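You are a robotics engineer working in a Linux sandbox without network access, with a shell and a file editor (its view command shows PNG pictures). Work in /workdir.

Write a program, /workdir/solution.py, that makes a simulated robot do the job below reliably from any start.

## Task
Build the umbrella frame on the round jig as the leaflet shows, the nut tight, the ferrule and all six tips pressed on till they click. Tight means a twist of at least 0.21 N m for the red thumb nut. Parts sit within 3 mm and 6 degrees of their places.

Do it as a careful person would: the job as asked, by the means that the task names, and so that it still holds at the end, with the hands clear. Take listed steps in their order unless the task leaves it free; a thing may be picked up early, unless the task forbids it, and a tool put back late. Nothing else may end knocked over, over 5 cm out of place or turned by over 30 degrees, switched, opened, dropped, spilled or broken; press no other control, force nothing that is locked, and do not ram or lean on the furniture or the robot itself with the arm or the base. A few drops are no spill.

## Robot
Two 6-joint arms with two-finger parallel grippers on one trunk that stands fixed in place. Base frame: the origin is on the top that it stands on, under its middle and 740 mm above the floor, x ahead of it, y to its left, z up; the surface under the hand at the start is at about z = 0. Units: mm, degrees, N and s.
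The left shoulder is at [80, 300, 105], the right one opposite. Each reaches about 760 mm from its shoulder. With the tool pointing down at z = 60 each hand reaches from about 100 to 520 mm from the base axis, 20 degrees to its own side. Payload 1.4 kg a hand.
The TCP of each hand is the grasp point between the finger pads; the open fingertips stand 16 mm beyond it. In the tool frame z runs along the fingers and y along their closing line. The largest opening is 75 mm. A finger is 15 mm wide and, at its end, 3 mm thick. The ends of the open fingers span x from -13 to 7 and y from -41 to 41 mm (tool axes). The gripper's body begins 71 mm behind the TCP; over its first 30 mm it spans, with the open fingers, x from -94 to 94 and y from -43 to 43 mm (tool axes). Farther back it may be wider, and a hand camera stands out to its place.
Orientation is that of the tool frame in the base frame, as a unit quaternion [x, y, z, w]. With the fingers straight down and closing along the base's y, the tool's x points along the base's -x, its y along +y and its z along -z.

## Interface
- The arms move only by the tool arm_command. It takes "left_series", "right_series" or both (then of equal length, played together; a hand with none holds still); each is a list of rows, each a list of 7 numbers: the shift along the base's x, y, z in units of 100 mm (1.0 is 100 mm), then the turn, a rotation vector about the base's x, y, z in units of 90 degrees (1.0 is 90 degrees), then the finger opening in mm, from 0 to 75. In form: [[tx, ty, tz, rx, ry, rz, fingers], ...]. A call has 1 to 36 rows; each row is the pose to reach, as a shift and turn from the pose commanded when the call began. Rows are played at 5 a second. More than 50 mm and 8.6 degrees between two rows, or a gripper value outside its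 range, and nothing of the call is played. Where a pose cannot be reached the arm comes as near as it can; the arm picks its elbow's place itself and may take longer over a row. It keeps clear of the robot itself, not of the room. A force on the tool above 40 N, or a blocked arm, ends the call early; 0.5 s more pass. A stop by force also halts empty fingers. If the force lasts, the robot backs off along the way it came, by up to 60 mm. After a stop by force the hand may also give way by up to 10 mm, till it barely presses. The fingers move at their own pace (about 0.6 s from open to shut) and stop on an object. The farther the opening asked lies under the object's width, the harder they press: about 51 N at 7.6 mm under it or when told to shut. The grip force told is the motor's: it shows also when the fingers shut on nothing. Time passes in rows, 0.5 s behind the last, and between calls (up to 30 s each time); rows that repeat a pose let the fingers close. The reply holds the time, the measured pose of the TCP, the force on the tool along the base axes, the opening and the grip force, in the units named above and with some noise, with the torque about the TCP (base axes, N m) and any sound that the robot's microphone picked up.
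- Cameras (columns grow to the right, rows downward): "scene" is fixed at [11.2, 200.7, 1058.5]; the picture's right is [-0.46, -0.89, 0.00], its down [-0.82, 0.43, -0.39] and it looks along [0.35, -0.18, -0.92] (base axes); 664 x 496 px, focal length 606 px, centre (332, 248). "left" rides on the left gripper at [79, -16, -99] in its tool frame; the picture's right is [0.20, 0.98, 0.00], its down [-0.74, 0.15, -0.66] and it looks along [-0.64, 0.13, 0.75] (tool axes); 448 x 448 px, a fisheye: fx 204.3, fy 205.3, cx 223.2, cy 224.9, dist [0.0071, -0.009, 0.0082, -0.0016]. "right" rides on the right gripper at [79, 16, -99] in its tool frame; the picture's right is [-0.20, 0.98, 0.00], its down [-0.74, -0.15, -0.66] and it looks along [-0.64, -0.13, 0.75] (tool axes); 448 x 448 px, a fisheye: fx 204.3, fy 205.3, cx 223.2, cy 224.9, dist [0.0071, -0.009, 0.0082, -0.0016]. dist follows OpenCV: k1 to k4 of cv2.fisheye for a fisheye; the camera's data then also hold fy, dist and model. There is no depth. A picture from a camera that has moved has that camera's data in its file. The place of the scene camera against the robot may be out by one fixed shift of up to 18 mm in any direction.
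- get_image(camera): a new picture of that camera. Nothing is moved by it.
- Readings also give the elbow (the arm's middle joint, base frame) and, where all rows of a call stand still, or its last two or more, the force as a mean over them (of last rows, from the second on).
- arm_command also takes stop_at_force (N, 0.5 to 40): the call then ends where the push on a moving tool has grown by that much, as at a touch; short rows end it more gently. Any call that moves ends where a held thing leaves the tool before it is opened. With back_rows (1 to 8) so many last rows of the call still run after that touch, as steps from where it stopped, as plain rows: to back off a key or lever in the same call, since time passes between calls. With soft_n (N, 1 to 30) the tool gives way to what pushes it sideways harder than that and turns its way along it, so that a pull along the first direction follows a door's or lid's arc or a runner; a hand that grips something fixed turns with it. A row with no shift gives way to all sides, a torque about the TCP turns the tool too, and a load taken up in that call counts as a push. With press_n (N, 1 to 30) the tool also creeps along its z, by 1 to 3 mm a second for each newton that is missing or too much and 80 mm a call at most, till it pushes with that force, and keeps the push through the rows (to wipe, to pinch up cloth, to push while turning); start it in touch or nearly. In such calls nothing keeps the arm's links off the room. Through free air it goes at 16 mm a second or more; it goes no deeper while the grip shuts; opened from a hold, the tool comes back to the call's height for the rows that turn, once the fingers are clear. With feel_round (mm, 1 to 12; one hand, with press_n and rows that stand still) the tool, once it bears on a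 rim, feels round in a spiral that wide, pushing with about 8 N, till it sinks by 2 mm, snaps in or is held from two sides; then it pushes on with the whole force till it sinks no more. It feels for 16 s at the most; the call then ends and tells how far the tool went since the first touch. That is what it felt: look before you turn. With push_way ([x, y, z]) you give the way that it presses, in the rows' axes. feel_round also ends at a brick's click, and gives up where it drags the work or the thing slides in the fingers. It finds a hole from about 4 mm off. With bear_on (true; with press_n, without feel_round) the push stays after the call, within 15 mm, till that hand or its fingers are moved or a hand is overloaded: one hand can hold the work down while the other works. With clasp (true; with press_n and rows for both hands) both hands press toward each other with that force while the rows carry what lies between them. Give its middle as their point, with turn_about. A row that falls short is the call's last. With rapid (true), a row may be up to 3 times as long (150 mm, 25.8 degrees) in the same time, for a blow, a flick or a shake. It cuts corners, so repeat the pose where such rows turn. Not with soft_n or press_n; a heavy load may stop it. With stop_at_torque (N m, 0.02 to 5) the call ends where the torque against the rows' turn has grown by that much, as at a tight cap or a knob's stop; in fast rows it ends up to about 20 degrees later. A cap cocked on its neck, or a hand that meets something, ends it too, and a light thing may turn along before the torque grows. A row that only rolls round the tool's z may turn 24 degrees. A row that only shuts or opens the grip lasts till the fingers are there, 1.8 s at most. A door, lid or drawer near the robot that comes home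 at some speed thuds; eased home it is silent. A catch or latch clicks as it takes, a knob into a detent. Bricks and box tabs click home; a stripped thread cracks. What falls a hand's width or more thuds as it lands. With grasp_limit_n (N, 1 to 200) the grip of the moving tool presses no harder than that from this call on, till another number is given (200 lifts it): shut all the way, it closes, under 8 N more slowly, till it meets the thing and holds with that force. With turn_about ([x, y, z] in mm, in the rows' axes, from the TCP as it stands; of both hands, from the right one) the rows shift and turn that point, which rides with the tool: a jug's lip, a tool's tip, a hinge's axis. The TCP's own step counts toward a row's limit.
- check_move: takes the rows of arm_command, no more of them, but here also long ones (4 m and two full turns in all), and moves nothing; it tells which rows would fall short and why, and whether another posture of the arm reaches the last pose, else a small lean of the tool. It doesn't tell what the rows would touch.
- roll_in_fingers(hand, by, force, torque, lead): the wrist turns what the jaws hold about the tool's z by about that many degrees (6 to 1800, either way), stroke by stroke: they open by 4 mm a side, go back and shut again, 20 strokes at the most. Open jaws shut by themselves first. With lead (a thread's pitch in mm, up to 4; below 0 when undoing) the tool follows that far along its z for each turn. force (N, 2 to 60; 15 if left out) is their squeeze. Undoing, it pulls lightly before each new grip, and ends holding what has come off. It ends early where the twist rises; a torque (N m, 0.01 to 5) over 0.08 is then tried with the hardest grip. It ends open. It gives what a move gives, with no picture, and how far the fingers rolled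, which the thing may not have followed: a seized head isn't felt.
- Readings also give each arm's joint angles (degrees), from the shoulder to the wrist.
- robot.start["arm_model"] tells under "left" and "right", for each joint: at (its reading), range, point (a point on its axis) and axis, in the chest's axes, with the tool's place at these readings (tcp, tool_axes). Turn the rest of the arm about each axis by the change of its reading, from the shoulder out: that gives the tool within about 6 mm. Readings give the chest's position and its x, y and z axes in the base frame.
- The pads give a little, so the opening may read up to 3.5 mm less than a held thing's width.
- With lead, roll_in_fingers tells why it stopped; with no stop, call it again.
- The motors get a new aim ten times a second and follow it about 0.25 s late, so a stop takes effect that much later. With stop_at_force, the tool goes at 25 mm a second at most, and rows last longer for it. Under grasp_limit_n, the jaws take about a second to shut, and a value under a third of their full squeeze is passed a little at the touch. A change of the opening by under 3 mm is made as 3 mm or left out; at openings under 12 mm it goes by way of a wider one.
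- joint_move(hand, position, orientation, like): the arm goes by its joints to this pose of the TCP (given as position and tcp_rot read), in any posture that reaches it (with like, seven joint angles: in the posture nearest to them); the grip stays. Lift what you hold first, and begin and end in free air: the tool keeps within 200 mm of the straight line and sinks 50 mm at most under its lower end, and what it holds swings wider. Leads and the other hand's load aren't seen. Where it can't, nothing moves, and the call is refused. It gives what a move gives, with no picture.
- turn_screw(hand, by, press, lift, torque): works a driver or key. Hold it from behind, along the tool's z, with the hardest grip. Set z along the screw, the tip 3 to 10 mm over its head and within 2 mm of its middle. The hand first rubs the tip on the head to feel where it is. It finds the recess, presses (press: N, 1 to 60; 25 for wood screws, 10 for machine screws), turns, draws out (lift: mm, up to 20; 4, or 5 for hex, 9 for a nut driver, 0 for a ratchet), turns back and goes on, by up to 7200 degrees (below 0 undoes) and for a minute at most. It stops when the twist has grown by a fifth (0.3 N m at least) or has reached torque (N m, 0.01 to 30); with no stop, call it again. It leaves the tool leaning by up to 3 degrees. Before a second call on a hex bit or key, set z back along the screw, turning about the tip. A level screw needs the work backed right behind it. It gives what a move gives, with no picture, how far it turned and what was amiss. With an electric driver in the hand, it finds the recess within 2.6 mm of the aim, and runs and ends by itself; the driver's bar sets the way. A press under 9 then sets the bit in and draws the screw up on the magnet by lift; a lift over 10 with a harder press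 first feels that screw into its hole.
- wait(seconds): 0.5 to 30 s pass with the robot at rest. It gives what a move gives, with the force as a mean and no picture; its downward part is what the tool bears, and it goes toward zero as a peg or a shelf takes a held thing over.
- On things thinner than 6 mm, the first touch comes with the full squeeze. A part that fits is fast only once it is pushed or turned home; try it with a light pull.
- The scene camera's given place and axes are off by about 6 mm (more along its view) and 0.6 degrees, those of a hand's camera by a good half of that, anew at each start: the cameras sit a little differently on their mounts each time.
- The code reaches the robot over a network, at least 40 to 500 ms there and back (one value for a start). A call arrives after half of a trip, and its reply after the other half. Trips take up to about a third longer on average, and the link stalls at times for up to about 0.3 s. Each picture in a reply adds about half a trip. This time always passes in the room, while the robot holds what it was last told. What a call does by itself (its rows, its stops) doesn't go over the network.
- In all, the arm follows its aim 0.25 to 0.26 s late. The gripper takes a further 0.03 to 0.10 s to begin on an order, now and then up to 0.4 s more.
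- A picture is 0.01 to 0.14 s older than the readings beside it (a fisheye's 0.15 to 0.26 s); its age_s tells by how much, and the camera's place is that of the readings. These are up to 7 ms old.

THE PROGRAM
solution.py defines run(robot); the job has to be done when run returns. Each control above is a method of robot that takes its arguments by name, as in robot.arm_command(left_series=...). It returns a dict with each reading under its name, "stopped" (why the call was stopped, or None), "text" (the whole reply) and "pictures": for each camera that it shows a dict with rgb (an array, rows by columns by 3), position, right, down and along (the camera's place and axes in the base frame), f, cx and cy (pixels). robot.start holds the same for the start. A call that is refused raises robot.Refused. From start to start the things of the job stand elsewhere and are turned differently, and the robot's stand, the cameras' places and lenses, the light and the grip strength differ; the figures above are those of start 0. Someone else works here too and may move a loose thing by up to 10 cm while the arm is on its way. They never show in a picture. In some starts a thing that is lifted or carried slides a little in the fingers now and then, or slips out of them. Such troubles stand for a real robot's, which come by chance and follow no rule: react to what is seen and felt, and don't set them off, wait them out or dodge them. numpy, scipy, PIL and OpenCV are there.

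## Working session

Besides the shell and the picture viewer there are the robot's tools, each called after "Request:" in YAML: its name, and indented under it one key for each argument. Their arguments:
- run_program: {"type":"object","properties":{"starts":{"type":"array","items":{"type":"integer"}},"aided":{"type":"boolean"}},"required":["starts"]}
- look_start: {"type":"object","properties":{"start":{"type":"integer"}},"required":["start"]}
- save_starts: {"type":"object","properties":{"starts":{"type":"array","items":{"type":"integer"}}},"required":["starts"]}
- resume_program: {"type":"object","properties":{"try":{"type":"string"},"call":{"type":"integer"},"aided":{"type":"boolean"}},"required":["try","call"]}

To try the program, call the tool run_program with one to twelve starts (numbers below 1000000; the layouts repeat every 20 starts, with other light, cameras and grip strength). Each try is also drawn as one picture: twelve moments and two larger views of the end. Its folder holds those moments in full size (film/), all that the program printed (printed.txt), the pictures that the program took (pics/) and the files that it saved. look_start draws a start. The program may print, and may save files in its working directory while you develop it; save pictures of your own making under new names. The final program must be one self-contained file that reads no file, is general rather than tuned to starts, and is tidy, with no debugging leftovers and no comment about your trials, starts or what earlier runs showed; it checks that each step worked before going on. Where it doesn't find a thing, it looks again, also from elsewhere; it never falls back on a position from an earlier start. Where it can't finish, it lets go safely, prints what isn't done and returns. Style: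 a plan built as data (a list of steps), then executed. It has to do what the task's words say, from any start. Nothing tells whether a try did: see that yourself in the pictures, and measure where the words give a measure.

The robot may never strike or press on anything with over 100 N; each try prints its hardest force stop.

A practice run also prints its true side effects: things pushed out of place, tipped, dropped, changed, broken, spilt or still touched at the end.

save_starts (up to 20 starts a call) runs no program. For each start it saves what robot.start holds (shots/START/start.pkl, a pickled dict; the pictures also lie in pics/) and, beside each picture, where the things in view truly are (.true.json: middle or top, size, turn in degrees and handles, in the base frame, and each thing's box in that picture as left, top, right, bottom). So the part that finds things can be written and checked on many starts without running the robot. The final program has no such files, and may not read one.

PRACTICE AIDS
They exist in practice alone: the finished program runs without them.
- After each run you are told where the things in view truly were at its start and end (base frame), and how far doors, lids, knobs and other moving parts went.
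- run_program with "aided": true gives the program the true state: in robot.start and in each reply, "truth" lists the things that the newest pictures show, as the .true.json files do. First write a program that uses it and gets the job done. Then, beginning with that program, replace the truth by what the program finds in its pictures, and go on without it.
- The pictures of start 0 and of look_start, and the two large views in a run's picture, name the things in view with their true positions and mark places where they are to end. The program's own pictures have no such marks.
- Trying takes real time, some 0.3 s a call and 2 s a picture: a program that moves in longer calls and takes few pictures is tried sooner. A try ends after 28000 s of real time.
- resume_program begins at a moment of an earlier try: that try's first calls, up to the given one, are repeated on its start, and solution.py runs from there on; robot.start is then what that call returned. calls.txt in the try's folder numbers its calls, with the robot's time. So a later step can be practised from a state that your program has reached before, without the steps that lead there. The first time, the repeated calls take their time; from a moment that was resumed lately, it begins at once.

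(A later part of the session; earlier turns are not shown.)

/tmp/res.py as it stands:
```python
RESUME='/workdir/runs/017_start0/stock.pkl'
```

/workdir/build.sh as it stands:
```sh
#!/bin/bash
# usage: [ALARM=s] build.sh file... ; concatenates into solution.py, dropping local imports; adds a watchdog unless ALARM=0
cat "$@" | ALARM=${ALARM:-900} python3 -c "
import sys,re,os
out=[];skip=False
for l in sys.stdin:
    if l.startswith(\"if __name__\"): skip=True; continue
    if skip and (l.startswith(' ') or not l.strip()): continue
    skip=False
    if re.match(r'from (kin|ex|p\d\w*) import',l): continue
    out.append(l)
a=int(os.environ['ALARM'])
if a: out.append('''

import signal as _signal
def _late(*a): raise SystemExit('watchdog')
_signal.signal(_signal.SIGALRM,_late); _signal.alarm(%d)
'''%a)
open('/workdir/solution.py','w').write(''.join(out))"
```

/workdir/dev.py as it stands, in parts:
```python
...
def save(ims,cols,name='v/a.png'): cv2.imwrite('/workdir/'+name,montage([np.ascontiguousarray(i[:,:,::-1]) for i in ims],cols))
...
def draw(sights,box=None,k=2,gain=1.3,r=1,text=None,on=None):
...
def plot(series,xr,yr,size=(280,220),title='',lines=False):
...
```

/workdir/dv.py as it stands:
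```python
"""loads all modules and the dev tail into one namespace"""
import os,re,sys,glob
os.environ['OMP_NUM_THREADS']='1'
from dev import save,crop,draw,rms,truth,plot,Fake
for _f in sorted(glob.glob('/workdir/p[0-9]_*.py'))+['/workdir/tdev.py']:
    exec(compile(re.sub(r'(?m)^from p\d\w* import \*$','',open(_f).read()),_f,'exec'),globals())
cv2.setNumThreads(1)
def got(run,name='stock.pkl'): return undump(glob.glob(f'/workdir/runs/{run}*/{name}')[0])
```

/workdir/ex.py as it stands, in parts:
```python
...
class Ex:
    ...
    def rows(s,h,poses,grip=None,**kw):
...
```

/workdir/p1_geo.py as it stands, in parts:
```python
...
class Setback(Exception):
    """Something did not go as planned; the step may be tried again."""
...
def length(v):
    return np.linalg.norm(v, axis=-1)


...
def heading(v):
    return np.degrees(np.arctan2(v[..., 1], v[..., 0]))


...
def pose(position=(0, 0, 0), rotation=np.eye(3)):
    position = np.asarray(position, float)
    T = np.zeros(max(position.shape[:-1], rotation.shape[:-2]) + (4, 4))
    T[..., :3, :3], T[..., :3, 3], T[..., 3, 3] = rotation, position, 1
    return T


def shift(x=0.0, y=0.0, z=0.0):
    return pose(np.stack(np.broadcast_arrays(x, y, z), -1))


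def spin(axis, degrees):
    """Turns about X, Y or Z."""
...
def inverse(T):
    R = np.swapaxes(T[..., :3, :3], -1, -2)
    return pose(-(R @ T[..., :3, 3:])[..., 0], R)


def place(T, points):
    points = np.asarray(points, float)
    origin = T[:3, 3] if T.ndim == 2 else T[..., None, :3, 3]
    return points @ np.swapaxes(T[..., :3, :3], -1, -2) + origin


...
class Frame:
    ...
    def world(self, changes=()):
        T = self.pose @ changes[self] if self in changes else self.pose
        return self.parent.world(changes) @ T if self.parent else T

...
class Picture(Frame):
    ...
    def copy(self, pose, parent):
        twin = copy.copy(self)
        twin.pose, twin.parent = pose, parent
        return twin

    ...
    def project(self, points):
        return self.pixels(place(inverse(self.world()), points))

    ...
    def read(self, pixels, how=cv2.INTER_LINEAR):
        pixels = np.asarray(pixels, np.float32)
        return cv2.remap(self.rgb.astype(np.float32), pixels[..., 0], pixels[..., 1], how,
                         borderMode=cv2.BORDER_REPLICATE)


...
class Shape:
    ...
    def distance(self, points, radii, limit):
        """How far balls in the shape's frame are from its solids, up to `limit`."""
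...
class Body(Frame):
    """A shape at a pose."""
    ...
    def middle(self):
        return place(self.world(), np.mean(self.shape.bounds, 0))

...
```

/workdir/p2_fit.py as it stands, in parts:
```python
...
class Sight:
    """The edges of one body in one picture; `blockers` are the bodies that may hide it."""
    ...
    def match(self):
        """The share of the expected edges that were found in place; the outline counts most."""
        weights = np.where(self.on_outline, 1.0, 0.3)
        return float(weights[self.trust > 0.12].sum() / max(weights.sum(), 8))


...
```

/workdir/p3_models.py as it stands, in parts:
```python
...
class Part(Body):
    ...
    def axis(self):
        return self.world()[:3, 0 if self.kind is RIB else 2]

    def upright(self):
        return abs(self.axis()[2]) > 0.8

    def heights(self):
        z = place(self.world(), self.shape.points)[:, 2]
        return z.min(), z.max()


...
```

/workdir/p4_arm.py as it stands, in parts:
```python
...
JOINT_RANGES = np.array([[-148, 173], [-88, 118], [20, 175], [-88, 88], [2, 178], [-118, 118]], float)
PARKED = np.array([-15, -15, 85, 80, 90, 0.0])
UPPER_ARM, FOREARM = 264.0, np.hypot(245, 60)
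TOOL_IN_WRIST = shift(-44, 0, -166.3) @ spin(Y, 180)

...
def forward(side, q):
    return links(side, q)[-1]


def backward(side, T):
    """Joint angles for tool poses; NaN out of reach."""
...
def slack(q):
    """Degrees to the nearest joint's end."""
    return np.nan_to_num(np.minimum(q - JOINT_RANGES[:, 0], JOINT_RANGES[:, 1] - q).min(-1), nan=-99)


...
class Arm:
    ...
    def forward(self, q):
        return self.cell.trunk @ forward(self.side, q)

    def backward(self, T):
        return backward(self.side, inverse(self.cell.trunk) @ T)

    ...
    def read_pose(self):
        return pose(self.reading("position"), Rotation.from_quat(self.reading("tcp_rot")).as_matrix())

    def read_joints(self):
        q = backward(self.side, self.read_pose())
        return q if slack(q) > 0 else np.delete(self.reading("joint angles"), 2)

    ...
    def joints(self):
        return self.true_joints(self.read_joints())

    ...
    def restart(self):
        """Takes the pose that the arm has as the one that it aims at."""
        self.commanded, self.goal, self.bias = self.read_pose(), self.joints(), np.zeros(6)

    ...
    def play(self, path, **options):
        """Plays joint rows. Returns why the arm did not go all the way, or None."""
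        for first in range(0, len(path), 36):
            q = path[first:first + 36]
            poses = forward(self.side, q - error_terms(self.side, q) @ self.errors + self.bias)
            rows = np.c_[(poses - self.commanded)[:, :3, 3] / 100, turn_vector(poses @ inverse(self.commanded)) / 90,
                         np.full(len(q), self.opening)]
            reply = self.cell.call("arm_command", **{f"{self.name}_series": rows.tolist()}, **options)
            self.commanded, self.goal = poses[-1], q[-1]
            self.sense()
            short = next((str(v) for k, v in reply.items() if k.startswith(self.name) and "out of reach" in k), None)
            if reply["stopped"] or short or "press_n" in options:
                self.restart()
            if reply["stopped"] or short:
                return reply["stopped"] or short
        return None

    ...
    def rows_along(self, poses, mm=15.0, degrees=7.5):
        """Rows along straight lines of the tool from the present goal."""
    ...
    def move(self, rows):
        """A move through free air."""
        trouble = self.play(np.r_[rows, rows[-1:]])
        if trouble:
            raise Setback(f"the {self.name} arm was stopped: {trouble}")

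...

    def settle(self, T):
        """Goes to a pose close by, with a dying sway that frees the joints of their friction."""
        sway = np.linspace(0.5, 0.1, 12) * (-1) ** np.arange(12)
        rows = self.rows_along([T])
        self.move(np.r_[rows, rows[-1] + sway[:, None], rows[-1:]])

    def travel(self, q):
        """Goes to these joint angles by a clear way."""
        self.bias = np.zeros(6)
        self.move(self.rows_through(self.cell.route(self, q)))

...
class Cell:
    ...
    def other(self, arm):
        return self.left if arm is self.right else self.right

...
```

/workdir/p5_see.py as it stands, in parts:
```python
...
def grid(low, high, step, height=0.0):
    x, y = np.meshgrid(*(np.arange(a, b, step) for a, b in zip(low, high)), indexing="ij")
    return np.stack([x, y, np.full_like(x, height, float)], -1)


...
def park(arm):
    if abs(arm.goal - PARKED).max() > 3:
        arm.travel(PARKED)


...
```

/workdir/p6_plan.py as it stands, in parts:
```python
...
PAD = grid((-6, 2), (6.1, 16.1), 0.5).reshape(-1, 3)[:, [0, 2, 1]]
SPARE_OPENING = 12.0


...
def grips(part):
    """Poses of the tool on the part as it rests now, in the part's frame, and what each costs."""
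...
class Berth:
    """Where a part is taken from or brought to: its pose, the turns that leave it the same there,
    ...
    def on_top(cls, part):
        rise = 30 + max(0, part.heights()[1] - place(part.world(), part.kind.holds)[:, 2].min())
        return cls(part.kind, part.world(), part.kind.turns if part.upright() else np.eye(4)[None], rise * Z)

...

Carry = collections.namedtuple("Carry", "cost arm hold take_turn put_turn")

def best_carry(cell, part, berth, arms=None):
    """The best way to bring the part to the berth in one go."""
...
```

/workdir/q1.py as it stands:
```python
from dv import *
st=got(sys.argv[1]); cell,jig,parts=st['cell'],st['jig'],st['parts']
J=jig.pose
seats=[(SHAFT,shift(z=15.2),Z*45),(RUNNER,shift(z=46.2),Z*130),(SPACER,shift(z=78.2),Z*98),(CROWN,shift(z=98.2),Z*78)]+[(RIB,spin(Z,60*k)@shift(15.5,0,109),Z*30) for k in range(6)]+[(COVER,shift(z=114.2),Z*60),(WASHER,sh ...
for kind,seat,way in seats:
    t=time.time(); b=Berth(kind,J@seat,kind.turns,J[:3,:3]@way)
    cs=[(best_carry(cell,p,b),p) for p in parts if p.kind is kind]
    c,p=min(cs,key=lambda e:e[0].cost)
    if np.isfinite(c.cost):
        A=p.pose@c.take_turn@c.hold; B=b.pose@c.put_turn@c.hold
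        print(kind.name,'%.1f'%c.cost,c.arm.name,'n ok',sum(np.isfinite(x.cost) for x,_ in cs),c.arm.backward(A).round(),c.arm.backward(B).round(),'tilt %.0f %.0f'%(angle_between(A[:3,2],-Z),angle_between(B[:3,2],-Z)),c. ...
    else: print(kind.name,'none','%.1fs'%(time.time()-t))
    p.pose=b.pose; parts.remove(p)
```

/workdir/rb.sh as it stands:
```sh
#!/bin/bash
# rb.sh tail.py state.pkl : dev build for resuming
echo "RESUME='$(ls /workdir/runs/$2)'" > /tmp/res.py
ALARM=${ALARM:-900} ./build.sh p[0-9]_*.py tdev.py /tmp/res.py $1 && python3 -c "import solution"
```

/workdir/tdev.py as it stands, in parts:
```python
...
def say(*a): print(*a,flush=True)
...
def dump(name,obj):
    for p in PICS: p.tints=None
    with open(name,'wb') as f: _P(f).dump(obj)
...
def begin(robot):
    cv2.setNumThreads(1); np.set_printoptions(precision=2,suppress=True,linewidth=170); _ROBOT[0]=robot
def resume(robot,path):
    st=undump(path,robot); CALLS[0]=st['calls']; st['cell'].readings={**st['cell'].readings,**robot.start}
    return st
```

```bash
cd /workdir && head -c 2500 runs/018_start0/printed.txt; cat > l1.py <<'E'
from dv import *
L=got(sys.argv[1],'log.pkl'); a,b=int(sys.argv[2]),int(sys.argv[3])
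for n,c,args,r in L:
    if a<=n<=b and c!='get_image':
        h='left' if 'left_series' in args else 'right'; rows=np.array(args.get(h+'_series',[[0]*7]))
        print(n,h[0],len(rows),(rows[-1,:3]*100).round(1),{k:v for k,v in args.items() if 'series' not in k} or '',r['clock'],r[h+'_position'],r[h+'_ft_force'],r[h+'_grip_width'],r['stopped'] or '',[ (k,v) for k,v in r.items() if not re.match('left_|right_|chest|clock|text|stopped',k)] or '')
E
python3 l1.py 018 120 143
```

```text
take shaft left match 0.61 [-1.2  0.   0.1 -0.1  0.2 -0.7]
  miss [ 0.7 -0.2  2.9  0.1  0.4 -0.3] width 11.0 50.9 F [-0.8, 0.1, 1.0]
  tilt 30 [ 48.  23.  77.  52.  83. -10.]
  line 62 [0.89 0.9 ] miss [ 0.09 -1.64 -2.29 -0.67  0.28 -0.19] inhand [-0.2 -0.3 -0.2  0.1]
  line 64 [0.9 0.9] miss [-0.12 -2.95 -3.13 -1.01 -0.09  0.08] inhand [-0.3 -0.3 -0.2  0.3]
  line 66 [0.9 0.9] miss [-1.56 -2.22 -2.33 -0.4   0.1   0.09] inhand [-0.2 -0.3 -0.2  0.1]
  line 68 [0.9 0.9] miss [ 0.01 -2.47 -3.4  -0.78 -0.11  0.06] inhand [-0.2 -0.3 -0.2  0.2]
   down 69 [-0.3  1.2 -7.1 -0.1 -0.1  0.1] F [1.7, -1.6, 0.4] []
   home 70 [ -0.8   1.2 -25.9   0.1   0.    0.1] F [0.5, -2.0, 0.9] []
calls 72
take runner left match 0.92 [ 0.8  0.6 -0.4 -0.   0.1  0. ]
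  miss [ 2.8 -1.8  2.2  0.1  0.1  0.1] width 36.2 50.7 F [-2.1, 0.0, 0.2]
  tilt 42 [46. 14. 76. 49. 80. -9.]
  first [0.94 0.79 0.92]
  line 84 [0.89 0.59 0.9 ] miss [-0.29 -0.31 -0.92 -0.22 -0.21  0.46] inhand [-0.3  0.1 -0.8  0.5]
  line 86 [0.87 0.57 0.9 ] miss [ 0.   -0.49 -1.32 -0.37 -0.13 -0.14] inhand [-0.4  0.1 -0.7  0.5]
  line 88 [0.9  0.65 0.9 ] miss [-0.06 -0.51  1.17 -0.18 -0.06 -0.18] inhand [-0.4  0.2 -0.7  0.5]
  line 90 [0.82 0.56 0.89] miss [-0.65 -1.12 -4.35 -0.65  0.02  0.31] inhand [-0.6  0.2 -0.4  0.5]
   down 91 [-1.3  2.8 -2.8  0.4  0.2  0.4] F [0.6, -0.4, 1.2] []
   seen 92 [-1.2  2.5 -2.5  0.4  0.2  0.7] F [0.6, -0.4, 1.2] []
clock: 247.3
left_position: [358.1, -51.5, 89.4]
left_tcp_rot: [0.444, 0.808, -0.202, 0.329]
left_ft_force: [-1.0, 0.5, 3.0]
left_mean force: [-0.08, -0.34, 3.37]
left_moment: [0.09, 0.08, 0.04]
left_grip_width: 36.2
left_grasp_force: 50.5
left_joint angles: [46.9, 13.5, 0.0, 106.7, 15.0, 80.5, -6.7]
left_elbow: [116.0, 240.1, 361.9]
right_position: [298.8, -363.2, 274.4]
right_tcp_rot: [0.138, 0.
   felt 94 [ -2.2   3.7 -68.8   1.7   0.3   0.5] F [-1.0, 0.5, 3.0] []
   home 95 [ -1.9   3.  -69.1   0.9   0.3   0.2] F [-0.8, 0.0, 0.5] []
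calls 97
take spacer right match 0.83 [ 0.7  1.8 -0.1  0.   0.   0. ]
  miss [ 2.2  0.1  2.6 -0.1  0.3  0.1] width 19.5 51.0 F [-0.1, -1.8, 1.1]
  tilt 36 [39.  3. 90. 52. 86. -4.]
  first [0.85 0.72 0.89]
  line 110 [0.76 0.7  0.88] miss [ 0.86  0.98 -1.16  0.02 -0.37  0.41] inhand [-1.5  0.1 -0.5  0.8]
  line 112 [0.87 0.62 0.89] miss [-0.66  0.38  0.49 -0.69  0.23 -0.13] inhand [-1.4  0.  -0.3  1.5]
  line 114 [0.84 0.74 0.89] miss [ 0.    0.43 -0.16  0.2   0.12  0.04] inhand [-1.4  0.  -0.2  1. ]
  line 116 [0.76 0.73 0.85] miss [ 0.3  120 r 11 [ 0.2 -1.  98. ]  317.1 [355.6, -52.8, 200.7] [-0.8, -0.9, -1.1] 33.4  [("right joints allow a turn about the tool's z of", [120.0, -120.0])]
121 r 11 [ -60.3 -309.9   74. ]  320.3 [298.0, -361.8, 273.3] [-0.3, 0.5, -0.6] 33.4  [("right joints allow a turn about the tool's z of", [120.0, -130.0])]
122 l 9 [ -14.7 -153.4 -218.8]  323.1 [280.5, 211.7, 47.5] [-3.0, 0.0, -1.1] 64.2  [("left joints allow a turn about the tool's z of", [140.0, -110.0])]
124 l 15 [-0.1  1.5  0.3]  327.9 [281.7, 214.0, 45.6] [1.2, -0.2, 0.1] 64.2  [("left joints allow a turn about the tool's z of", [140.0, -120.0])]
125 l 8 [  0.2  -0.4 -37.3]  330.4 [282.4, 212.9, 19.0] [-4.2, 1.3, 14.3] 63.8  [("left joints allow a turn about the tool's z of", [140.0, -110.0])]
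126 l 3 [0. 0. 0.]  332.7 [283.3, 213.0, 19.3] [-4.7, 2.3, 13.3] 51.4  [("left joints allow a turn about the tool's z of", [140.0, -110.0])]
127 l 6 [-0.2  0.4 37.3]  334.9 [279.9, 214.4, 43.2] [0.0, 0.1, -1.5] 51.4  [("left joints allow a turn about the tool's z of", [140.0, -120.0])]
128 l 14 [  71.6 -256.2  138.3]  338.6 [352.1, -43.2, 184.3] [-4.3, 5.1, -4.2] 51.4  [("left joints allow a turn about the tool's z of", [110.0, -130.0])]
130 l 15 [ -1.2  -1.4 -10.8]  343.3 [351.7, -43.6, 171.7] [0.7, -1.2, 0.1] 51.4  [("left joints allow a turn about the tool's z of", [110.0, -130.0])]
131 l 10 [  0.   -0.9 -44.8]  346.3 [353.3, -46.7, 126.8] [2.5, -2.4, 1.5] 51.4  [("left joints allow a turn about the tool's z of", [110.0, -130.0])]
132 l 15 [ 0. -0.  0.]  350.2 [354.3, -45.7, 128.2] [1.1, -2.2, 1.5] 51.4  [("left joints allow a turn about the tool's z of", [110.0, -130.0])]
134 l 15 [1.1 1.6 0.4]  355.0 [354.6, -45.4, 128.0] [2.2, -1.4, 0.7] 51.4  [("left joints allow a turn about the tool's z of", [110.0, -130.0])]
136 l 15 [ 0.8  0.7 -0.1]  359.7 [354.5, -45.2, 130.0] [-0.2, -0.5, -1.3] 51.4  [("left joints allow a turn about the tool's z of", [110.0, -130.0])]
138 l 15 [-0.8 -0.6 -0.1]  364.5 [354.5, -45.5, 129.4] [-0.2, -0.3, -1.1] 51.4  [("left joints allow a turn about the tool's z of", [110.0, -130.0])]
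140 l 7 [ -0.   -0.2 -11. ]  367.7 [355.1, -46.3, 120.4] [1.5, -1.5, 1.6] 51.4  [("left joints allow a turn about the tool's z of", [110.0, -130.0])]
141 l 5 [ -0.   -0.3 -10.9]  369.6 [356.3, -47.1, 120.0] [2.8, -4.4, 6.6] 51.4  [("left joints allow a turn about the tool's z of", [110.0, -130.0])]
142 l 3 [0. 0. 0.]  371.2 [353.8, -45.0, 114.1] [-1.0, 0.4, 0.8] 64.3  [("left joints allow a turn about the tool's z of", [110.0, -130.0])]
143 l 9 [-0.   1.7 77.8]  374.0 [352.8, -40.9, 185.1] [-5.9, 5.3, -3.5] 64.3  [("left joints allow a turn about the tool's z of", [110.0, -130.0])]
```

```bash
cd /workdir && cat > l2.py <<'E'
from dv import *
L=got(sys.argv[1],'log.pkl'); st=got(sys.argv[2]); cell=st['cell']; a,b=int(sys.argv[3]),int(sys.argv[4])
C={x.name:x.commanded for x in cell.arms}; Q={x.name:x.read_joints() for x in cell.arms}
for n,c,args,r in L:
    if c=='arm_command' and n<=b:
        h='left' if 'left_series' in args else 'right'; s=1 if h=='right' else -1; rows=np.array(args[h+'_series']); old=backward(s,C[h])
        C[h]=pose(C[h][:3,3]+rows[-1,:3]*100,Rotation.from_rotvec(rows[-1,3:6]*90,degrees=True).as_matrix()@C[h][:3,:3])
        T=pose(r[h+'_position'],Rotation.from_quat(r[h+'_tcp_rot']).as_matrix()); q=backward(s,T)
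        if n>=a: print(n,h[0],'%2d'%len(rows),'dq',(backward(s,C[h])-old).round(1),'err',(q-backward(s,C[h])).round(2),(T-C[h])[:3,3].round(1))
        Q[h]=q
E
python3 l2.py 018 017 54 120; ls *.py; cat t5.py | head -60
```

```text
54 l  7 dq [  7.1  28.8  -7.4 -20.3  -5.1  -8.8] err [-0.25 -0.15  0.2   0.46  0.39  0.13] [-3.   2.5 -0.9]
56 l 15 dq [-0.1  0.2 -0.3  0.3 -0.2 -0.8] err [-0.09  0.15 -0.23  0.27  0.01 -0.24] [-0.3  0.8 -0.1]
57 l 18 dq [ -0.   -0.6  23.9 -23.3  -0.   -0. ] err [ 0.01 -0.61  0.21 -0.    0.07 -0.25] [-0.8  0.2  3. ]
58 l  3 dq [0. 0. 0. 0. 0. 0.] err [-0.07 -0.5   0.05  0.16 -0.03 -0.18] [-0.8  0.4  2.9]
59 l 14 dq [  0.    0.6 -23.9  23.3   0.    0. ] err [-0.03 -0.08  0.48 -0.19 -0.1  -0.27] [-0.8  0.  -1.9]
60 l 16 dq [55.7  8.3 -0.5 -8.4 -1.5 -0.4] err [-0.08  0.21 -0.02  0.4   0.07  0.04] [-0.3  1.6 -2.1]
61 l 15 dq [ 0.  -0.2  3.7 -3.5  0.   0. ] err [-0.07  0.27 -0.12  0.43 -0.09 -0.17] [-0.4  1.1 -1.9]
63 l 15 dq [-0.3 -0.1  0.1 -0.  -0.4  0. ] err [-0.04  0.35 -0.02  0.45  0.16  0.02] [-0.4  1.7 -3.2]
65 l 15 dq [-0.  -0.3  0.5 -0.4  0.   0. ] err [-0.14  0.28 -0.02  0.34 -0.03 -0.12] [ 0.1  1.5 -2.5]
67 l 15 dq [ 0.   0.2 -0.4  0.3 -0.2  0. ] err [-0.04  0.28  0.12  0.28  0.07 -0.04] [-0.5  1.4 -3.2]
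69 l  7 dq [ 0.  -0.   2.5 -2.5  0.   0. ] err [-0.06  0.29 -0.19 -0.1  -0.05  0.07] [ 1.1 -0.7 -0.9]
70 l  8 dq [ 0.   0.1  4.4 -4.6  0.   0. ] err [-0.07  0.16 -0.21 -0.08 -0.    0.02] [ 1.2 -0.6  0.2]
71 l  3 dq [0. 0. 0. 0. 0. 0.] err [-0.02  0.16  0.01 -0.19 -0.04 -0.03] [ 0.5 -0.5 -1. ]
72 l  6 dq [ -0.1  -0.1 -10.1  10.2  -0.   -0.1] err [-0.05  0.06  0.62 -0.57 -0.08 -0.  ] [ 0.2  0.1 -3.2]
73 l 23 dq [-62.6   7.1  11.7 -30.9   7.4   9.7] err [-0.15 -0.55  0.3  -0.19 -0.31 -0.34] [-0.6  0.6  3.3]
75 l 15 dq [-0.   0.3 -0.5  0.3 -0.  -0. ] err [-0.09  0.13 -0.32  0.33 -0.1  -0.04] [0.1 0.6 0.2]
76 l  7 dq [-0.   2.2  4.6 -6.9 -0.  -0. ] err [-0.21 -0.2  -0.5   0.59 -0.06 -0.04] [0.2 1.9 3.7]
77 l  3 dq [0. 0. 0. 0. 0. 0.] err [-0.06 -0.06 -0.62  0.31  0.02  0.09] [1.9 1.1 3.8]
78 l  6 dq [ 0.  -2.2 -4.6  6.9  0.   0. ] err [-0.06  1.01 -0.45  0.42  0.03  0.03] [-0.2  0.6 -6.9]
79 l 23 dq [ 61.7 -15.8 -12.4  28.5  -9.7  -9.2] err [-0.01 -0.01  0.28 -0.51  0.34  0.04] [ 1.5 -0.2 -0.6]
81 l 15 dq [-0.1 -0.9  4.4 -4.  -0.5  0.3] err [ 0.05  0.08 -0.06  0.25 -0.03 -0.27] [-0.6  0.2 -0.7]
82 l 10 dq [  0.1  -1.   11.5 -10.5   0.1   0.1] err [-0.08  0.26  0.06  0.23 -0.07 -0.36] [ 0.   1.  -2.9]
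83 l 15 dq [-0.  0.  0.  0.  0. -0.] err [-0.05  0.23 -0.43  0.58 -0.01 -0.06] [ 0.   0.5 -0.2]
85 l 15 dq [-0.   0.1 -0.4  0.5 -0.2 -0.5] err [0.08 0.06 0.11 0.04 0.19 0.08] [-0.4  0.3 -1.4]
87 l 15 dq [ 0.1 -0.2  0.4 -0.3  0.4  0.2] err [-0.12  0.14 -0.48  0.56 -0.15 -0.27] [0.4 0.6 0.8]
89 l 15 dq [-0.   0.1  0.  -0.   0.  -0.1] err [ 0.02  0.25  0.25  0.14  0.15 -0.03] [-0.6  1.  -4. ]
91 l  7 dq [ 0.   0.   2.4 -2.5  0.   0. ] err [ 0.03  0.09 -0.72  0.19  0.16  0.12] [ 1.5 -1.4  3.6]
93 l  4 dq [-0.  -0.  -1.1  1.1 -0.  -0. ] err [ 0.03  0.15  0.3  -0.58  0.18  0.03] [ 1.  -0.7 -1.9]
94 l  5 dq [0. 0. 0. 0. 0. 0.] err [ -0.06   1.72  14.45 -17.89  -0.13   0.08] [  2.4  -2.5 -67.9]
95 l  3 dq [ 0.1  0.8 -1.8  2.8 -0.2 -0.4] err [ -0.18   1.4   15.27 -19.35  -0.09   0.1 ] [  5.   -3.8 -67.9]
96 l  3 dq [0. 0. 0. 0. 0. 0.] err [ -0.18   1.45  15.29 -18.78  -0.17   0.08] [  3.4  -2.4 -69.7]
97 l 15 dq [ -0.3  10.5 -45.8  35.3  -0.2  -0.2] err [ -0.13 -10.12  33.79 -23.9   -0.13   0.02] [ -0.4   1.3 -79.5]
98 l 14 dq [-62.5 -23.6   4.9  30.1   9.5   9.3] err [ -0.08 -14.42  36.83 -22.49  -0.22  -0.52] [  1.9   0.7 -79.9]
99 r 25 dq [ 92.4  45.    0.  -48.2 -16.6 -22. ] err [-0.01 -0.32  0.21 -0.13  0.09  0.22] [ 0.2 -0.4  1.5]
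101 r 15 dq [-0.   0.4 -0.6  0.2 -0.  -0. ] err [-0.06 -0.02  0.15 -0.06 -0.   -0.02] [ 0.5 -0.5 -0.6]
102 r  8 dq [ 0.1  2.3  5.4 -7.7  0.   0.1] err [-0.01 -0.44  0.02  0.04 -0.02  0.01] [0.1 0.3 3.6]
103 r  3 dq [0. 0. 0. 0. 0. 0.] err [-0.06 -0.26 -0.12  0.1  -0.11 -0.03] [0.4 0.5 2.8]
104 r  6 dq [-0.1 -2.3 -5.4  7.7 -0.  -0.1] err [-0.14  0.67  0.26 -0.37 -0.1   0.04] [ 0.9 -0.4 -6.5]
105 r 14 dq [-38.5 -28.3   5.7  20.2  12.9  18.3] err [-0.25  0.46 -0.03 -0.28 -0.15 -0.39] [ 2.5  0.  -2.2]
107 r 15 dq [-0.5 -1.2  4.6 -4.1 -0.6 -0.8] err [-0.1   0.1  -0.26  0.29 -0.24 -0.03] [-0.1 -0.1  0.5]
108 r 10 dq [  0.1  -0.5  10.8 -10.3   0.    0.1] err [-0.1   0.41 -0.56  0.55 -0.19 -0.02] [ 0.4  0.1 -0.2]
109 r 15 dq [ 0. -0.  0.  0.  0.  0.] err [ 0.07  0.38 -0.19 -0.11  0.1   0.02] [ 1.   1.  -1.1]
111 r 15 dq [ 0.1  0.2 -0.2  0.2  0.1  0.6] err [ 0.05  0.13 -0.26  0.12  0.01  0.05] [0.3 0.7 0.6]
113 r 15 dq [-0.  -0.6  0.9 -1.   0.  -0.2] err [-0.15  0.17 -0.25  0.26 -0.31 -0.16] [ 0.2 -0.1 -0. ]
115 r 15 dq [-0.1  0.2 -0.4  0.6 -0.1 -0.2] err [-0.13  0.11 -0.31  0.36 -0.25 -0.16] [ 0.1 -0.3  0.6]
117 r  7 dq [ 0.   0.1  2.4 -2.5  0.   0. ] err [ 0.02  0.07 -0.63  0.61 -0.12 -0.05] [-0.   0.5  2.4]
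118 r 12 dq [ 0.1  1.1  5.9 -6.9 -0.   0.1] err [ 0.02 -0.18 -0.27  0.3   0.06 -0.07] [ 0.2 -0.   2.3]
119 r  3 dq [0. 0. 0. 0. 0. 0.] err [-0.02 -0.27 -0.03  0.01 -0.03 -0.07] [ 0.2 -0.   1.9]
120 r 11 dq [ -0.2  -0.1 -22.3  22.4  -0.1  -0.1] err [ 0.05 -0.54  0.83 -0.84 -0.08 -0.13] [-0.4  0.2 -0.1]
c1.py
c2.py
d1.py
d2.py
dev.py
dv.py
ex.py
f1.py
f2.py
g1.py
g2.py
g3.py
g4.py
k1.py
kin.py
l1.py
l2.py
m1.py
m2.py
montage.py
p1_geo.py
p2_fit.py
p3_models.py
p4_arm.py
p5_see.py
p6_plan.py
p7_work.py
q1.py
q2.py
q3.py
s1.py
show.py
sim.py
solution.py
t2.py
t3.py
t4.py
t5.py
t6.py
t7.py
tdev.py
tlog.py
def run(robot):
    cell=Cell(robot); rng=np.random.default_rng(1); out=[]
    for arm in cell.arms: rise(arm); park(arm)
    def probe(arm,tag,n,lo,hi):
        k=0
        for _ in range(20000):
            P=rng.uniform(lo,hi); T=pose(P)@spin(Z,heading(P-arm.shoulder)+rng.uniform(-110,110))@spin(Y,180-rng.uniform(-35,60))
            path=blend(arm.commanded,T,np.linspace(0,1,25)); q=backward(arm.side,path)
            if slack(q).min()<3: continue
            if tag!='other':
                cam=place(path,[[79,16*arm.side,-99]])[:,0]; 
                if min(length((cam-arm.shoulder)[:,:2]).min(),length(cam[:,:2]).min(),length((P-arm.shoulder)[:2]),length(P[:2]))>150: continue
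            row=[*((T-arm.commanded)[:3,3]/100),*(turn_vector(T@inverse(arm.commanded))/90),75]
            r=robot.check_move(**{arm.name+'_series':[row]}); o=cell.other(arm)
            out.append((tag,arm.side,q,r['text'],o.read_joints())); k+=1
            if k>=n: break
    probe(cell.right,'self',150,(60,-480,15),(300,-120,160))
    probe(cell.right,'post',80,(30,-150,15),(200,100,160))
    P=np.array([340,-60,190.]); cell.right.travel(cell.right.backward(pose(P)@spin(Z,40)@spin(Y,180-30)))
    probe(cell.left,'other',170,(200,-40,120),(450,200,260))
    pickle.dump(out,open('log.pkl','wb'))
```

```bash
cd /workdir && cat > t8.py <<'E'
def run(robot):
    begin(robot); t=time.time()
    st=resume(robot,RESUME); cell,jig,parts=st['cell'],st['jig'],st['parts']; rng=np.random.default_rng(0); out=[]
    for arm,q0 in ((cell.left,[47,20,72,55,81,-9]),(cell.right,[55,35,50,74,107,-70])):
        q0=np.array(q0,float); park(cell.other(arm)); arm.travel(q0); T0=arm.forward(q0); say(T0[:3,3])
        def rec(tag,q): out.append((arm.name,tag,arm.joints()-q,(arm.hand.pose-arm.forward(q))[:3,3]))
        # staircase
        q=q0.copy()
        for k in [1]*8+[-1]*14+[1]*12:
            q=q+0.2*k; arm.move(np.array([q])); out.append((arm.name,'stair',arm.joints()-q0,q-q0))
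        sg=np.array([1,1,-1,1,1,1.]); w=np.array([.4,1,1,1,.6,.6])
        for tag,(a0,a1,n,h) in dict(a=(1.2,.2,16,1),b=(2,.3,26,1),c=(1.2,.2,14,2),d=(1.5,.6,12,1)).items():
            for i in range(7):
                q=q0+rng.normal(size=6)*.7; sway=np.repeat(np.linspace(a0,a1,n)*(-1)**np.arange(n),h)
                arm.move(np.r_[[q],q+sway[:,None]*sg*w,[q]]); rec(tag,q)
        for tag,mm in (('slow',2),('fast',5)):
            for i in range(7):
                T=shift(*rng.normal(size=3))@T0; line=arm.backward(shift(z=np.arange(10,-.1,-mm))@T); s=np.sign(arm.backward(shift(z=-3)@T0)-q0)
                det=s*np.array([.6,1.8,1.8,1.6,1,1]); first=np.where(s*(line[0]-line[-1]+det)>0,line[-1]-det,line[0])
                arm.move(np.r_[[first]*3,line]); rec(tag,line[-1])
                line=arm.backward(shift(z=-np.arange(mm,10.1,mm))@T); arm.move(line); rec(tag+'2',line[-1])
    dump('out.pkl',out); say('real %d'%(time.time()-t))
E
./rb.sh t8.py 017_start0/stock.pkl
cat > l3.py <<'E'
from dv import *
O=got(sys.argv[1],'out.pkl'); ims=[]
for h in ('left','right'):
    S=[o for o in O if o[0]==h and o[1]=='stair']
    if S: ims+=[plot([([o[3][j] for o in S],[o[2][j] for o in S])],(-2,2),(-2,2),size=(200,200),title=h+' j%d'%(j+1),lines=True) for j in range(6)]
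    for tag in dict.fromkeys(o[1] for o in O if o[1]!='stair'):
        E=np.array([o[2] for o in O if o[:2]==(h,tag)]); P=np.array([o[3] for o in O if o[:2]==(h,tag)])
        if len(E): print(h[0],'%-6s'%tag,E.mean(0),E.std(0,ddof=1),P.mean(0).round(1),P.std(0,ddof=1))
if ims: save(ims,6)
E
```

```text
(no output)
```

Request:
resume_program:
  try: "017_start0"
  call: 53

```text
start 0: the program ran to its end; ended at 675 s after 183 calls; force stops 0; side effects: none; picture: runs/019_start0/film.png
truly, at the start (base frame, mm): umbrella shaft middle [473.0, 346.0, 81.0], turned -92.0 degrees; black runner middle [571.0, 433.0, 16.0], turned -175.0 degrees; cream spacer middle [139.0, 198.0, 10.0], turned 159.0 degrees; white crown middle [288.0, 211.0, 8.0], turned -165.0 degrees; black rib middle [367.0, -299.0, 20.0], turned 109.0 degrees; black rib middle [404.0, -290.0, 20.0], turned 109.0 degrees; black rib middle [441.0, -280.0, 20.0], turned 109.0 degrees; black rib middle [475.0, -262.0, 20.0], turned 109.0 degrees; black rib middle [512.0, -253.0, 20.0], turned 109.0 degrees; black rib middle [549.0, -244.0, 20.0], turned 109.0 degrees; black cover middle [184.0, 13.0, 4.0], turned -19.0 degrees; blue washer middle [481.0, -116.0, 4.0], turned -67.0 degrees; yellow tip middle [473.0, 301.0, 16.0], turned -92.0 degrees; yellow tip middle [471.0, 268.0, 16.0], turned -92.0 degrees; yellow tip middle [470.0, 235.0, 16.0], turned -92.0 degrees; yellow tip middle [469.0, 202.0, 16.0], turned -92.0 degrees
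truly, at the end (base frame, mm): umbrella shaft middle [473.0, 346.0, 81.0], turned -92.0 degrees; black runner middle [571.0, 433.0, 16.0], turned -175.0 degrees; cream spacer middle [139.0, 198.0, 10.0], turned 159.0 degrees; white crown middle [288.0, 211.0, 8.0], turned -165.0 degrees; black rib middle [367.0, -299.0, 20.0], turned 109.0 degrees; black rib middle [404.0, -290.0, 20.0], turned 109.0 degrees; black rib middle [441.0, -280.0, 20.0], turned 109.0 degrees; black rib middle [475.0, -262.0, 20.0], turned 109.0 degrees; black rib middle [512.0, -253.0, 20.0], turned 109.0 degrees; black rib middle [549.0, -244.0, 20.0], turned 109.0 degrees; black cover middle [184.0, 13.0, 4.0], turned -19.0 degrees; blue washer middle [481.0, -116.0, 4.0], turned -67.0 degrees; yellow tip middle [473.0, 301.0, 16.0], turned -92.0 degrees; yellow tip middle [471.0, 268.0, 16.0], turned -92.0 degrees; yellow tip middle [470.0, 235.0, 16.0], turned -92.0 degrees; yellow tip middle [469.0, 202.0, 16.0], turned -92.0 degrees
[352.25 -43.21 186.22]
[403.32  38.66 197.9 ]
real 203
```

```bash
cd /workdir && rm -f v/a.png; python3 l3.py 019
```

```text
l a      [-0.05  0.14 -0.12  0.2   0.03 -0.07] [0.07 0.14 0.29 0.24 0.16 0.14] [ 0.2  0.5 -0.7] [0.42 0.34 0.91]
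l b      [-0.03 -0.01 -0.04  0.12  0.09 -0.01] [0.06 0.11 0.21 0.14 0.13 0.11] [0.1 0.6 0.1] [0.65 0.32 0.63]
l c      [-0.04  0.04  0.04  0.14 -0.04 -0.08] [0.05 0.13 0.22 0.19 0.07 0.1 ] [-0.2  0.6 -0.8] [0.36 0.58 0.7 ]
l d      [-0.05  0.01 -0.01  0.16 -0.04 -0.1 ] [0.03 0.14 0.28 0.25 0.11 0.11] [-0.2  0.6 -0.3] [0.5  0.48 0.63]
l slow   [-0.07  0.54 -0.53  0.5  -0.02 -0.27] [0.02 0.23 0.4  0.31 0.07 0.12] [ 0.8  0.2 -1.7] [0.36 0.32 0.39]
l slow2  [-0.09  0.44 -0.35  0.49 -0.03 -0.27] [0.08 0.11 0.22 0.17 0.1  0.12] [ 0.4  0.7 -2. ] [0.47 0.33 0.43]
l fast   [-0.13  0.42 -0.23  0.36 -0.07 -0.24] [0.07 0.18 0.28 0.22 0.2  0.13] [ 0.7  0.8 -2.4] [0.42 0.51 0.4 ]
l fast2  [-0.12  0.44 -0.16  0.34 -0.08 -0.22] [0.07 0.12 0.19 0.18 0.14 0.11] [ 0.5  0.8 -2.8] [0.32 0.39 0.39]
r a      [-0.02  0.15 -0.26  0.21 -0.1   0.07] [0.06 0.19 0.28 0.18 0.11 0.12] [-0.1  0.1 -0.3] [0.28 0.47 0.99]
r b      [-0.01  0.07  0.03 -0.01 -0.02  0.09] [0.04 0.13 0.23 0.16 0.07 0.09] [ 0.  -0.  -0.8] [0.25 0.23 0.88]
r c      [ 0.04  0.1   0.09 -0.08  0.08  0.13] [0.03 0.17 0.21 0.18 0.11 0.13] [ 0.   0.2 -1.1] [0.2  0.26 0.78]
r d      [ 0.01  0.09 -0.05 -0.03 -0.07  0.04] [0.06 0.26 0.67 0.44 0.07 0.12] [ 0.   0.4 -0.5] [0.55 0.54 1.16]
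r slow   [-0.13  0.63 -0.56  0.43 -0.15 -0.14] [0.08 0.2  0.29 0.14 0.07 0.11] [ 0.9  0.1 -2.7] [0.56 0.54 0.42]
r slow2  [-0.07  0.55 -0.34  0.32 -0.15 -0.09] [0.08 0.19 0.34 0.24 0.09 0.11] [ 0.5  0.2 -3.1] [0.48 0.36 0.37]
r fast   [-0.12  0.77 -0.54  0.38 -0.14 -0.13] [0.06 0.36 0.61 0.41 0.07 0.16] [ 1.2  0.4 -3.8] [0.47 0.69 0.63]
r fast2  [-0.14  0.73 -0.73  0.6  -0.16 -0.16] [0.08 0.34 0.66 0.47 0.07 0.1 ] [ 1.   0.  -2.7] [0.47 0.43 0.4 ]
```

View /workdir/v/a.png

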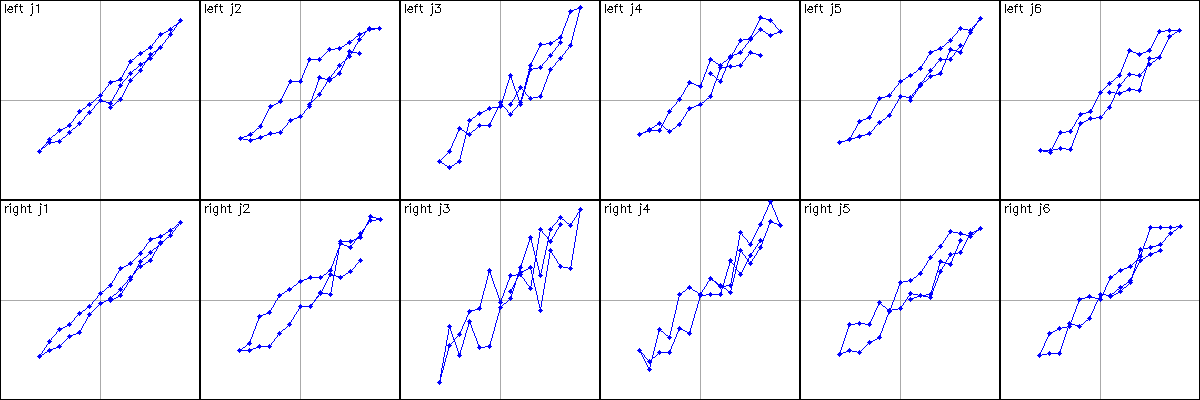

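```bash
cd /workdir && cat > v1.py <<'E'
from dv import *
P={p.call:p for p in got(sys.argv[1],'pics.pkl')}; ims=[]
for a in sys.argv[2:]:
    p=P[int(a)]; B=[Body(s,T) for s,T in getattr(p,'scene',[])]
    S=[Sight(p,b,[*p.robot,*B]) for b in B[:getattr(p,'n',0)]]
    if S:
        c=p.project(B[0].middle()) if not os.environ.get('AT') else p.project(place(B[0].pose,eval(os.environ['AT']))); h=float(os.environ.get('H',75)); r=float(os.environ.get('R',1))
        ims.append(draw(S,(c[0]-h,c[1]-h,c[0]+h,c[1]+h),200/h,text=a,r=r))
    else: ims.append(cv2.resize(p.rgb,(400,400)))
save(ims,min(4,len(ims)))
E
rm -f v/a.png; python3 v1.py 018 55 62 80 84 106 110 129 133
```

```text
(no output)
```

View /workdir/v/a.png

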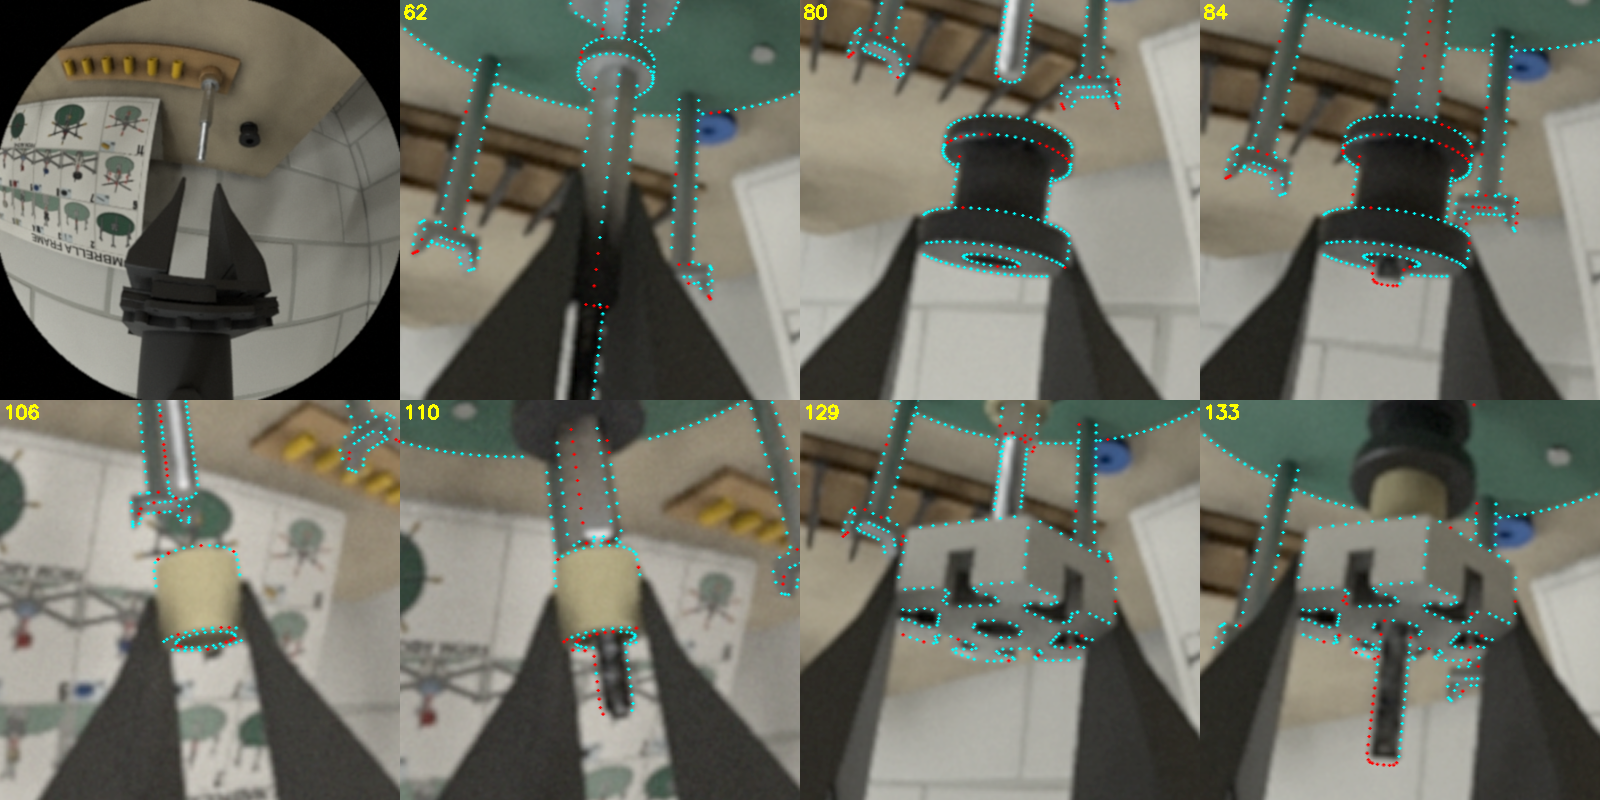

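```bash
cd /workdir && python3 - <<'E'
s=open('p4_arm.py').read()
a=s.index('    def settle('); b=s.index('    def travel(')
s=s[:a]+'''    def approach(self, T, way):
        """Comes to a pose in free air from the side that `way` points to. Each joint arrives turning as
        it will go on to, so friction holds it back by the same angle each time, and that lag is allowed for."""
        line = self.backward(pose(np.linspace(9, 0, 5)[:, None] * way) @ T)
        q = line[-1]
        if slack(line).min() < 0:
            raise Setback(f"the {self.name} arm cannot reach along its way")
        advance = (T - self.forward(q + np.eye(6)))[:, :3, 3] @ way
        onward = np.sign(q - line[2] + 0.04 * advance)
        first = np.where(onward * (q - line[0]) < DETOUR, q - onward * DETOUR, line[0])
        self.move(np.r_[self.rows_along([self.forward(first)]), [first], line[1:]])
        self.restart()

'''+s[b:]
s=s.replace("PARKED = np.array([-15, -15, 85, 80, 90, 0.0])\n","PARKED = np.array([-15, -15, 85, 80, 90, 0.0])\nDETOUR = np.array([0.45, 1.4, 1.5, 1.4, 0.8, 0.9])\n")
s=s.replace("self.commanded, self.goal, self.bias = self.read_pose(), self.joints(), np.zeros(6)","self.commanded, self.goal = self.read_pose(), self.joints()")
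s=s.replace(" @ self.errors + self.bias)"," @ self.errors)").replace("        self.bias = np.zeros(6)\n","")
open('p4_arm.py','w').write(s)

s=open('p6_plan.py').read()
a=s.index('Carry = collections')
s=s[:a]+'''Carry = collections.namedtuple("Carry", "cost arm hold take_turn put_turn berth")


def offers(cell, berth, holds, bodies, among=None):
    """The costs and turns at a berth, by arm and hold; `among` tells which of these are worth trying."""
    costs, turns = np.full((2, len(holds)), np.inf), np.zeros((2, len(holds), 4, 4))
    for i, arm in enumerate(cell.arms):
        index = np.arange(len(holds)) if among is None else np.flatnonzero(among[i])
        if len(index):
            costs[i, index], turns[i, index] = berth.costs(cell, arm, holds[index], bodies)
    return costs, turns


def free_places(cell, part):
    """Poses in which the part could rest on the table as it does now, the handiest first."""
    spots = grid((160, -320), (500, 321), 40).reshape(-1, 3)
    for body in cell.stand, *cell.bodies:
        if body is not part:
            local = place(inverse(body.world()), spots + 5 * Z)
            spots = spots[body.shape.distance(local, np.zeros(len(spots)), 200) > part.radius + 22]
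    centred = shift(*-part.middle()[:2], -part.heights()[0]) @ part.world()
    for spot in spots[np.argsort(length(spots - (260, 0, 0)))][:36]:
        for yaw in [0] if part.upright() else range(0, 360, 30):
            yield pose(spot) @ spin(Z, yaw) @ centred


def plan_carry(cell, part, berth, stages=True):
    """The best way to bring the part to the berth; or, if it needs a new grip, to a place on the table."""
    holds, hold_costs = grips(part)
    bodies = [body for body in cell.bodies if body is not part]
    take, take_turns = offers(cell, Berth.on_top(part), holds, bodies)
    put, put_turns = offers(cell, berth, holds, bodies)

    def carry(costs, turns, goal, further=0.0):
        i = np.unravel_index((take + hold_costs + costs).argmin(), take.shape)
        return Carry(take[i] + hold_costs[i[1]] + costs[i] + further, cell.arms[i[0]], holds[i[1]], take_turns[i], turns[i], goal)

    carries = [carry(put, put_turns, berth)]
    if stages and carries[0].cost > REGRIP_COST + 4 and np.isfinite(put).any() and np.isfinite(take).any():
        for T in free_places(cell, part):
            stage = Berth.on_top(Part(part.kind, T))
            costs, turns = offers(cell, stage, holds, bodies, np.isfinite(take) | np.isfinite(put))
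            carries.append(carry(costs, turns, stage, REGRIP_COST + (costs + hold_costs + put).min()))
            if sum(np.isfinite(entry.cost) for entry in carries) >= 25:
                break
    return min(carries, key=lambda entry: entry.cost)
'''
s=s.replace("SPARE_OPENING = 12.0\n","SPARE_OPENING, REGRIP_COST = 12.0, 5.0\n")
open('p6_plan.py','w').write(s)
s=open('q1.py').read()
s=s.replace("cs=[(best_carry(cell,p,b),p) for p in parts if p.kind is kind]\n    c,p=min(cs,key=lambda e:e[0].cost)","cs=[(plan_carry(cell,p,b,False),p) for p in parts if p.kind is kind]\n    c,p=min(cs,key=lambda e:e[0].cost); c=plan_carry(cell,p,b)\n    if c.berth is not b: print('  stage',c.arm.name,'%.1f'%c.cost,c.berth.pose[:3,3].round(),heading(Part(kind,c.berth.pose).axis()).round()); p.pose=c.berth.pose; c=plan_carry(cell,p,b,False)")
open('q1.py','w').write(s)
E
python3 q1.py 017_start0 | tail -18
```

```text
rib 2.5 right n ok 5 [ 13.  24.  97.  57. 114.  83.] [40. 24. 78. 55. 93.  9.] tilt 24 24 [28.  0. 14.] 0.4s
rib 4.2 right n ok 4 [ 12.  41.  70.  66. 114.  82.] [ 43.  28.  72.  64.  72. -44.] tilt 24 24 [45.  0. 14.] 0.4s
rib 4.7 right n ok 3 [-10.  21. 107.  62.  75.  60.] [ 61.  22.  85.  74. 107. -89.] tilt 18 18 [35. -0. 15.] 0.3s
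rib 2.6 right n ok 2 [   8.   18.  105.   60.   78. -101.] [41. 14. 89. 66. 92. 11.] tilt 12 12 [35. -0. 14.] 0.2s
rib 4.7 right n ok 1 [   8.   35.   80.   69.   72. -101.] [ 32.  16.  87.  68.  74. -56.] tilt 18 18 [35.  0. 15.] 0.2s
rib 6.9 right n ok 1 [ 15.  52.  54.  72. 126.  85.] [ 38.  24.  80.  63. 123.  64.] tilt 36 36 [58.  0. 14.] 0.1s
cover 2.2 right n ok 1 [ 74.   0. 135.  13. 106.  25.] [ 39.   2. 106.  36.  86.  -5.] tilt 36 36 [-0. -6. 18.] 0.4s
washer none 0.4s
nut 6.6 left n ok 1 [ 15.  22. 120.  39.  54.  90.] [  67.   32.   67.   76.  125. -100.] tilt 36 36 [-0.  7. 18.] 0.7s
ferrule none 0.2s
tip 2.1 left n ok 6 [ 4. 38. 77. 60. 90.  0.] [24. 32. 74. 47. 78. 59.] tilt 6 31 [-12.   0.  13.] 1.2s
tip 6.4 left n ok 5 [ 0. 45. 67. 70. 90. -4.] [ 51. -14. 163. -34. 138. 109.] tilt 0 75 [-12.   0.  14.] 0.8s
  stage left 8.9 [201.  93.   6.] -93.0
tip 1.9 right n ok 0 [ 71.  36.  81.  57.  87. -16.] [ 58. -16. 136.  15.  94.  89.] tilt 6 45 [-12.   0.  15.] 1.3s
tip 2.1 left n ok 3 [ 9. 38. 76. 60. 90.  5.] [ 74.  14.  97.  38.  90. -77.] tilt 6 31 [-12.  -0.  13.] 0.4s
tip 2.8 left n ok 1 [19. 24. 99. 34. 96. 14.] [ 70.  41.  66.  31. 117. -41.] tilt 24 50 [-13.   0.   9.] 0.5s
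  stage left 11.4 [227. 121.   6.] -3.0
tip 2.7 right n ok 0 [ 68.  42.  71.  61. 106.  70.] [20. 27. 75. 56. 94. 51.] tilt 18 23 [-13.   0.  10.] 1.5s
```

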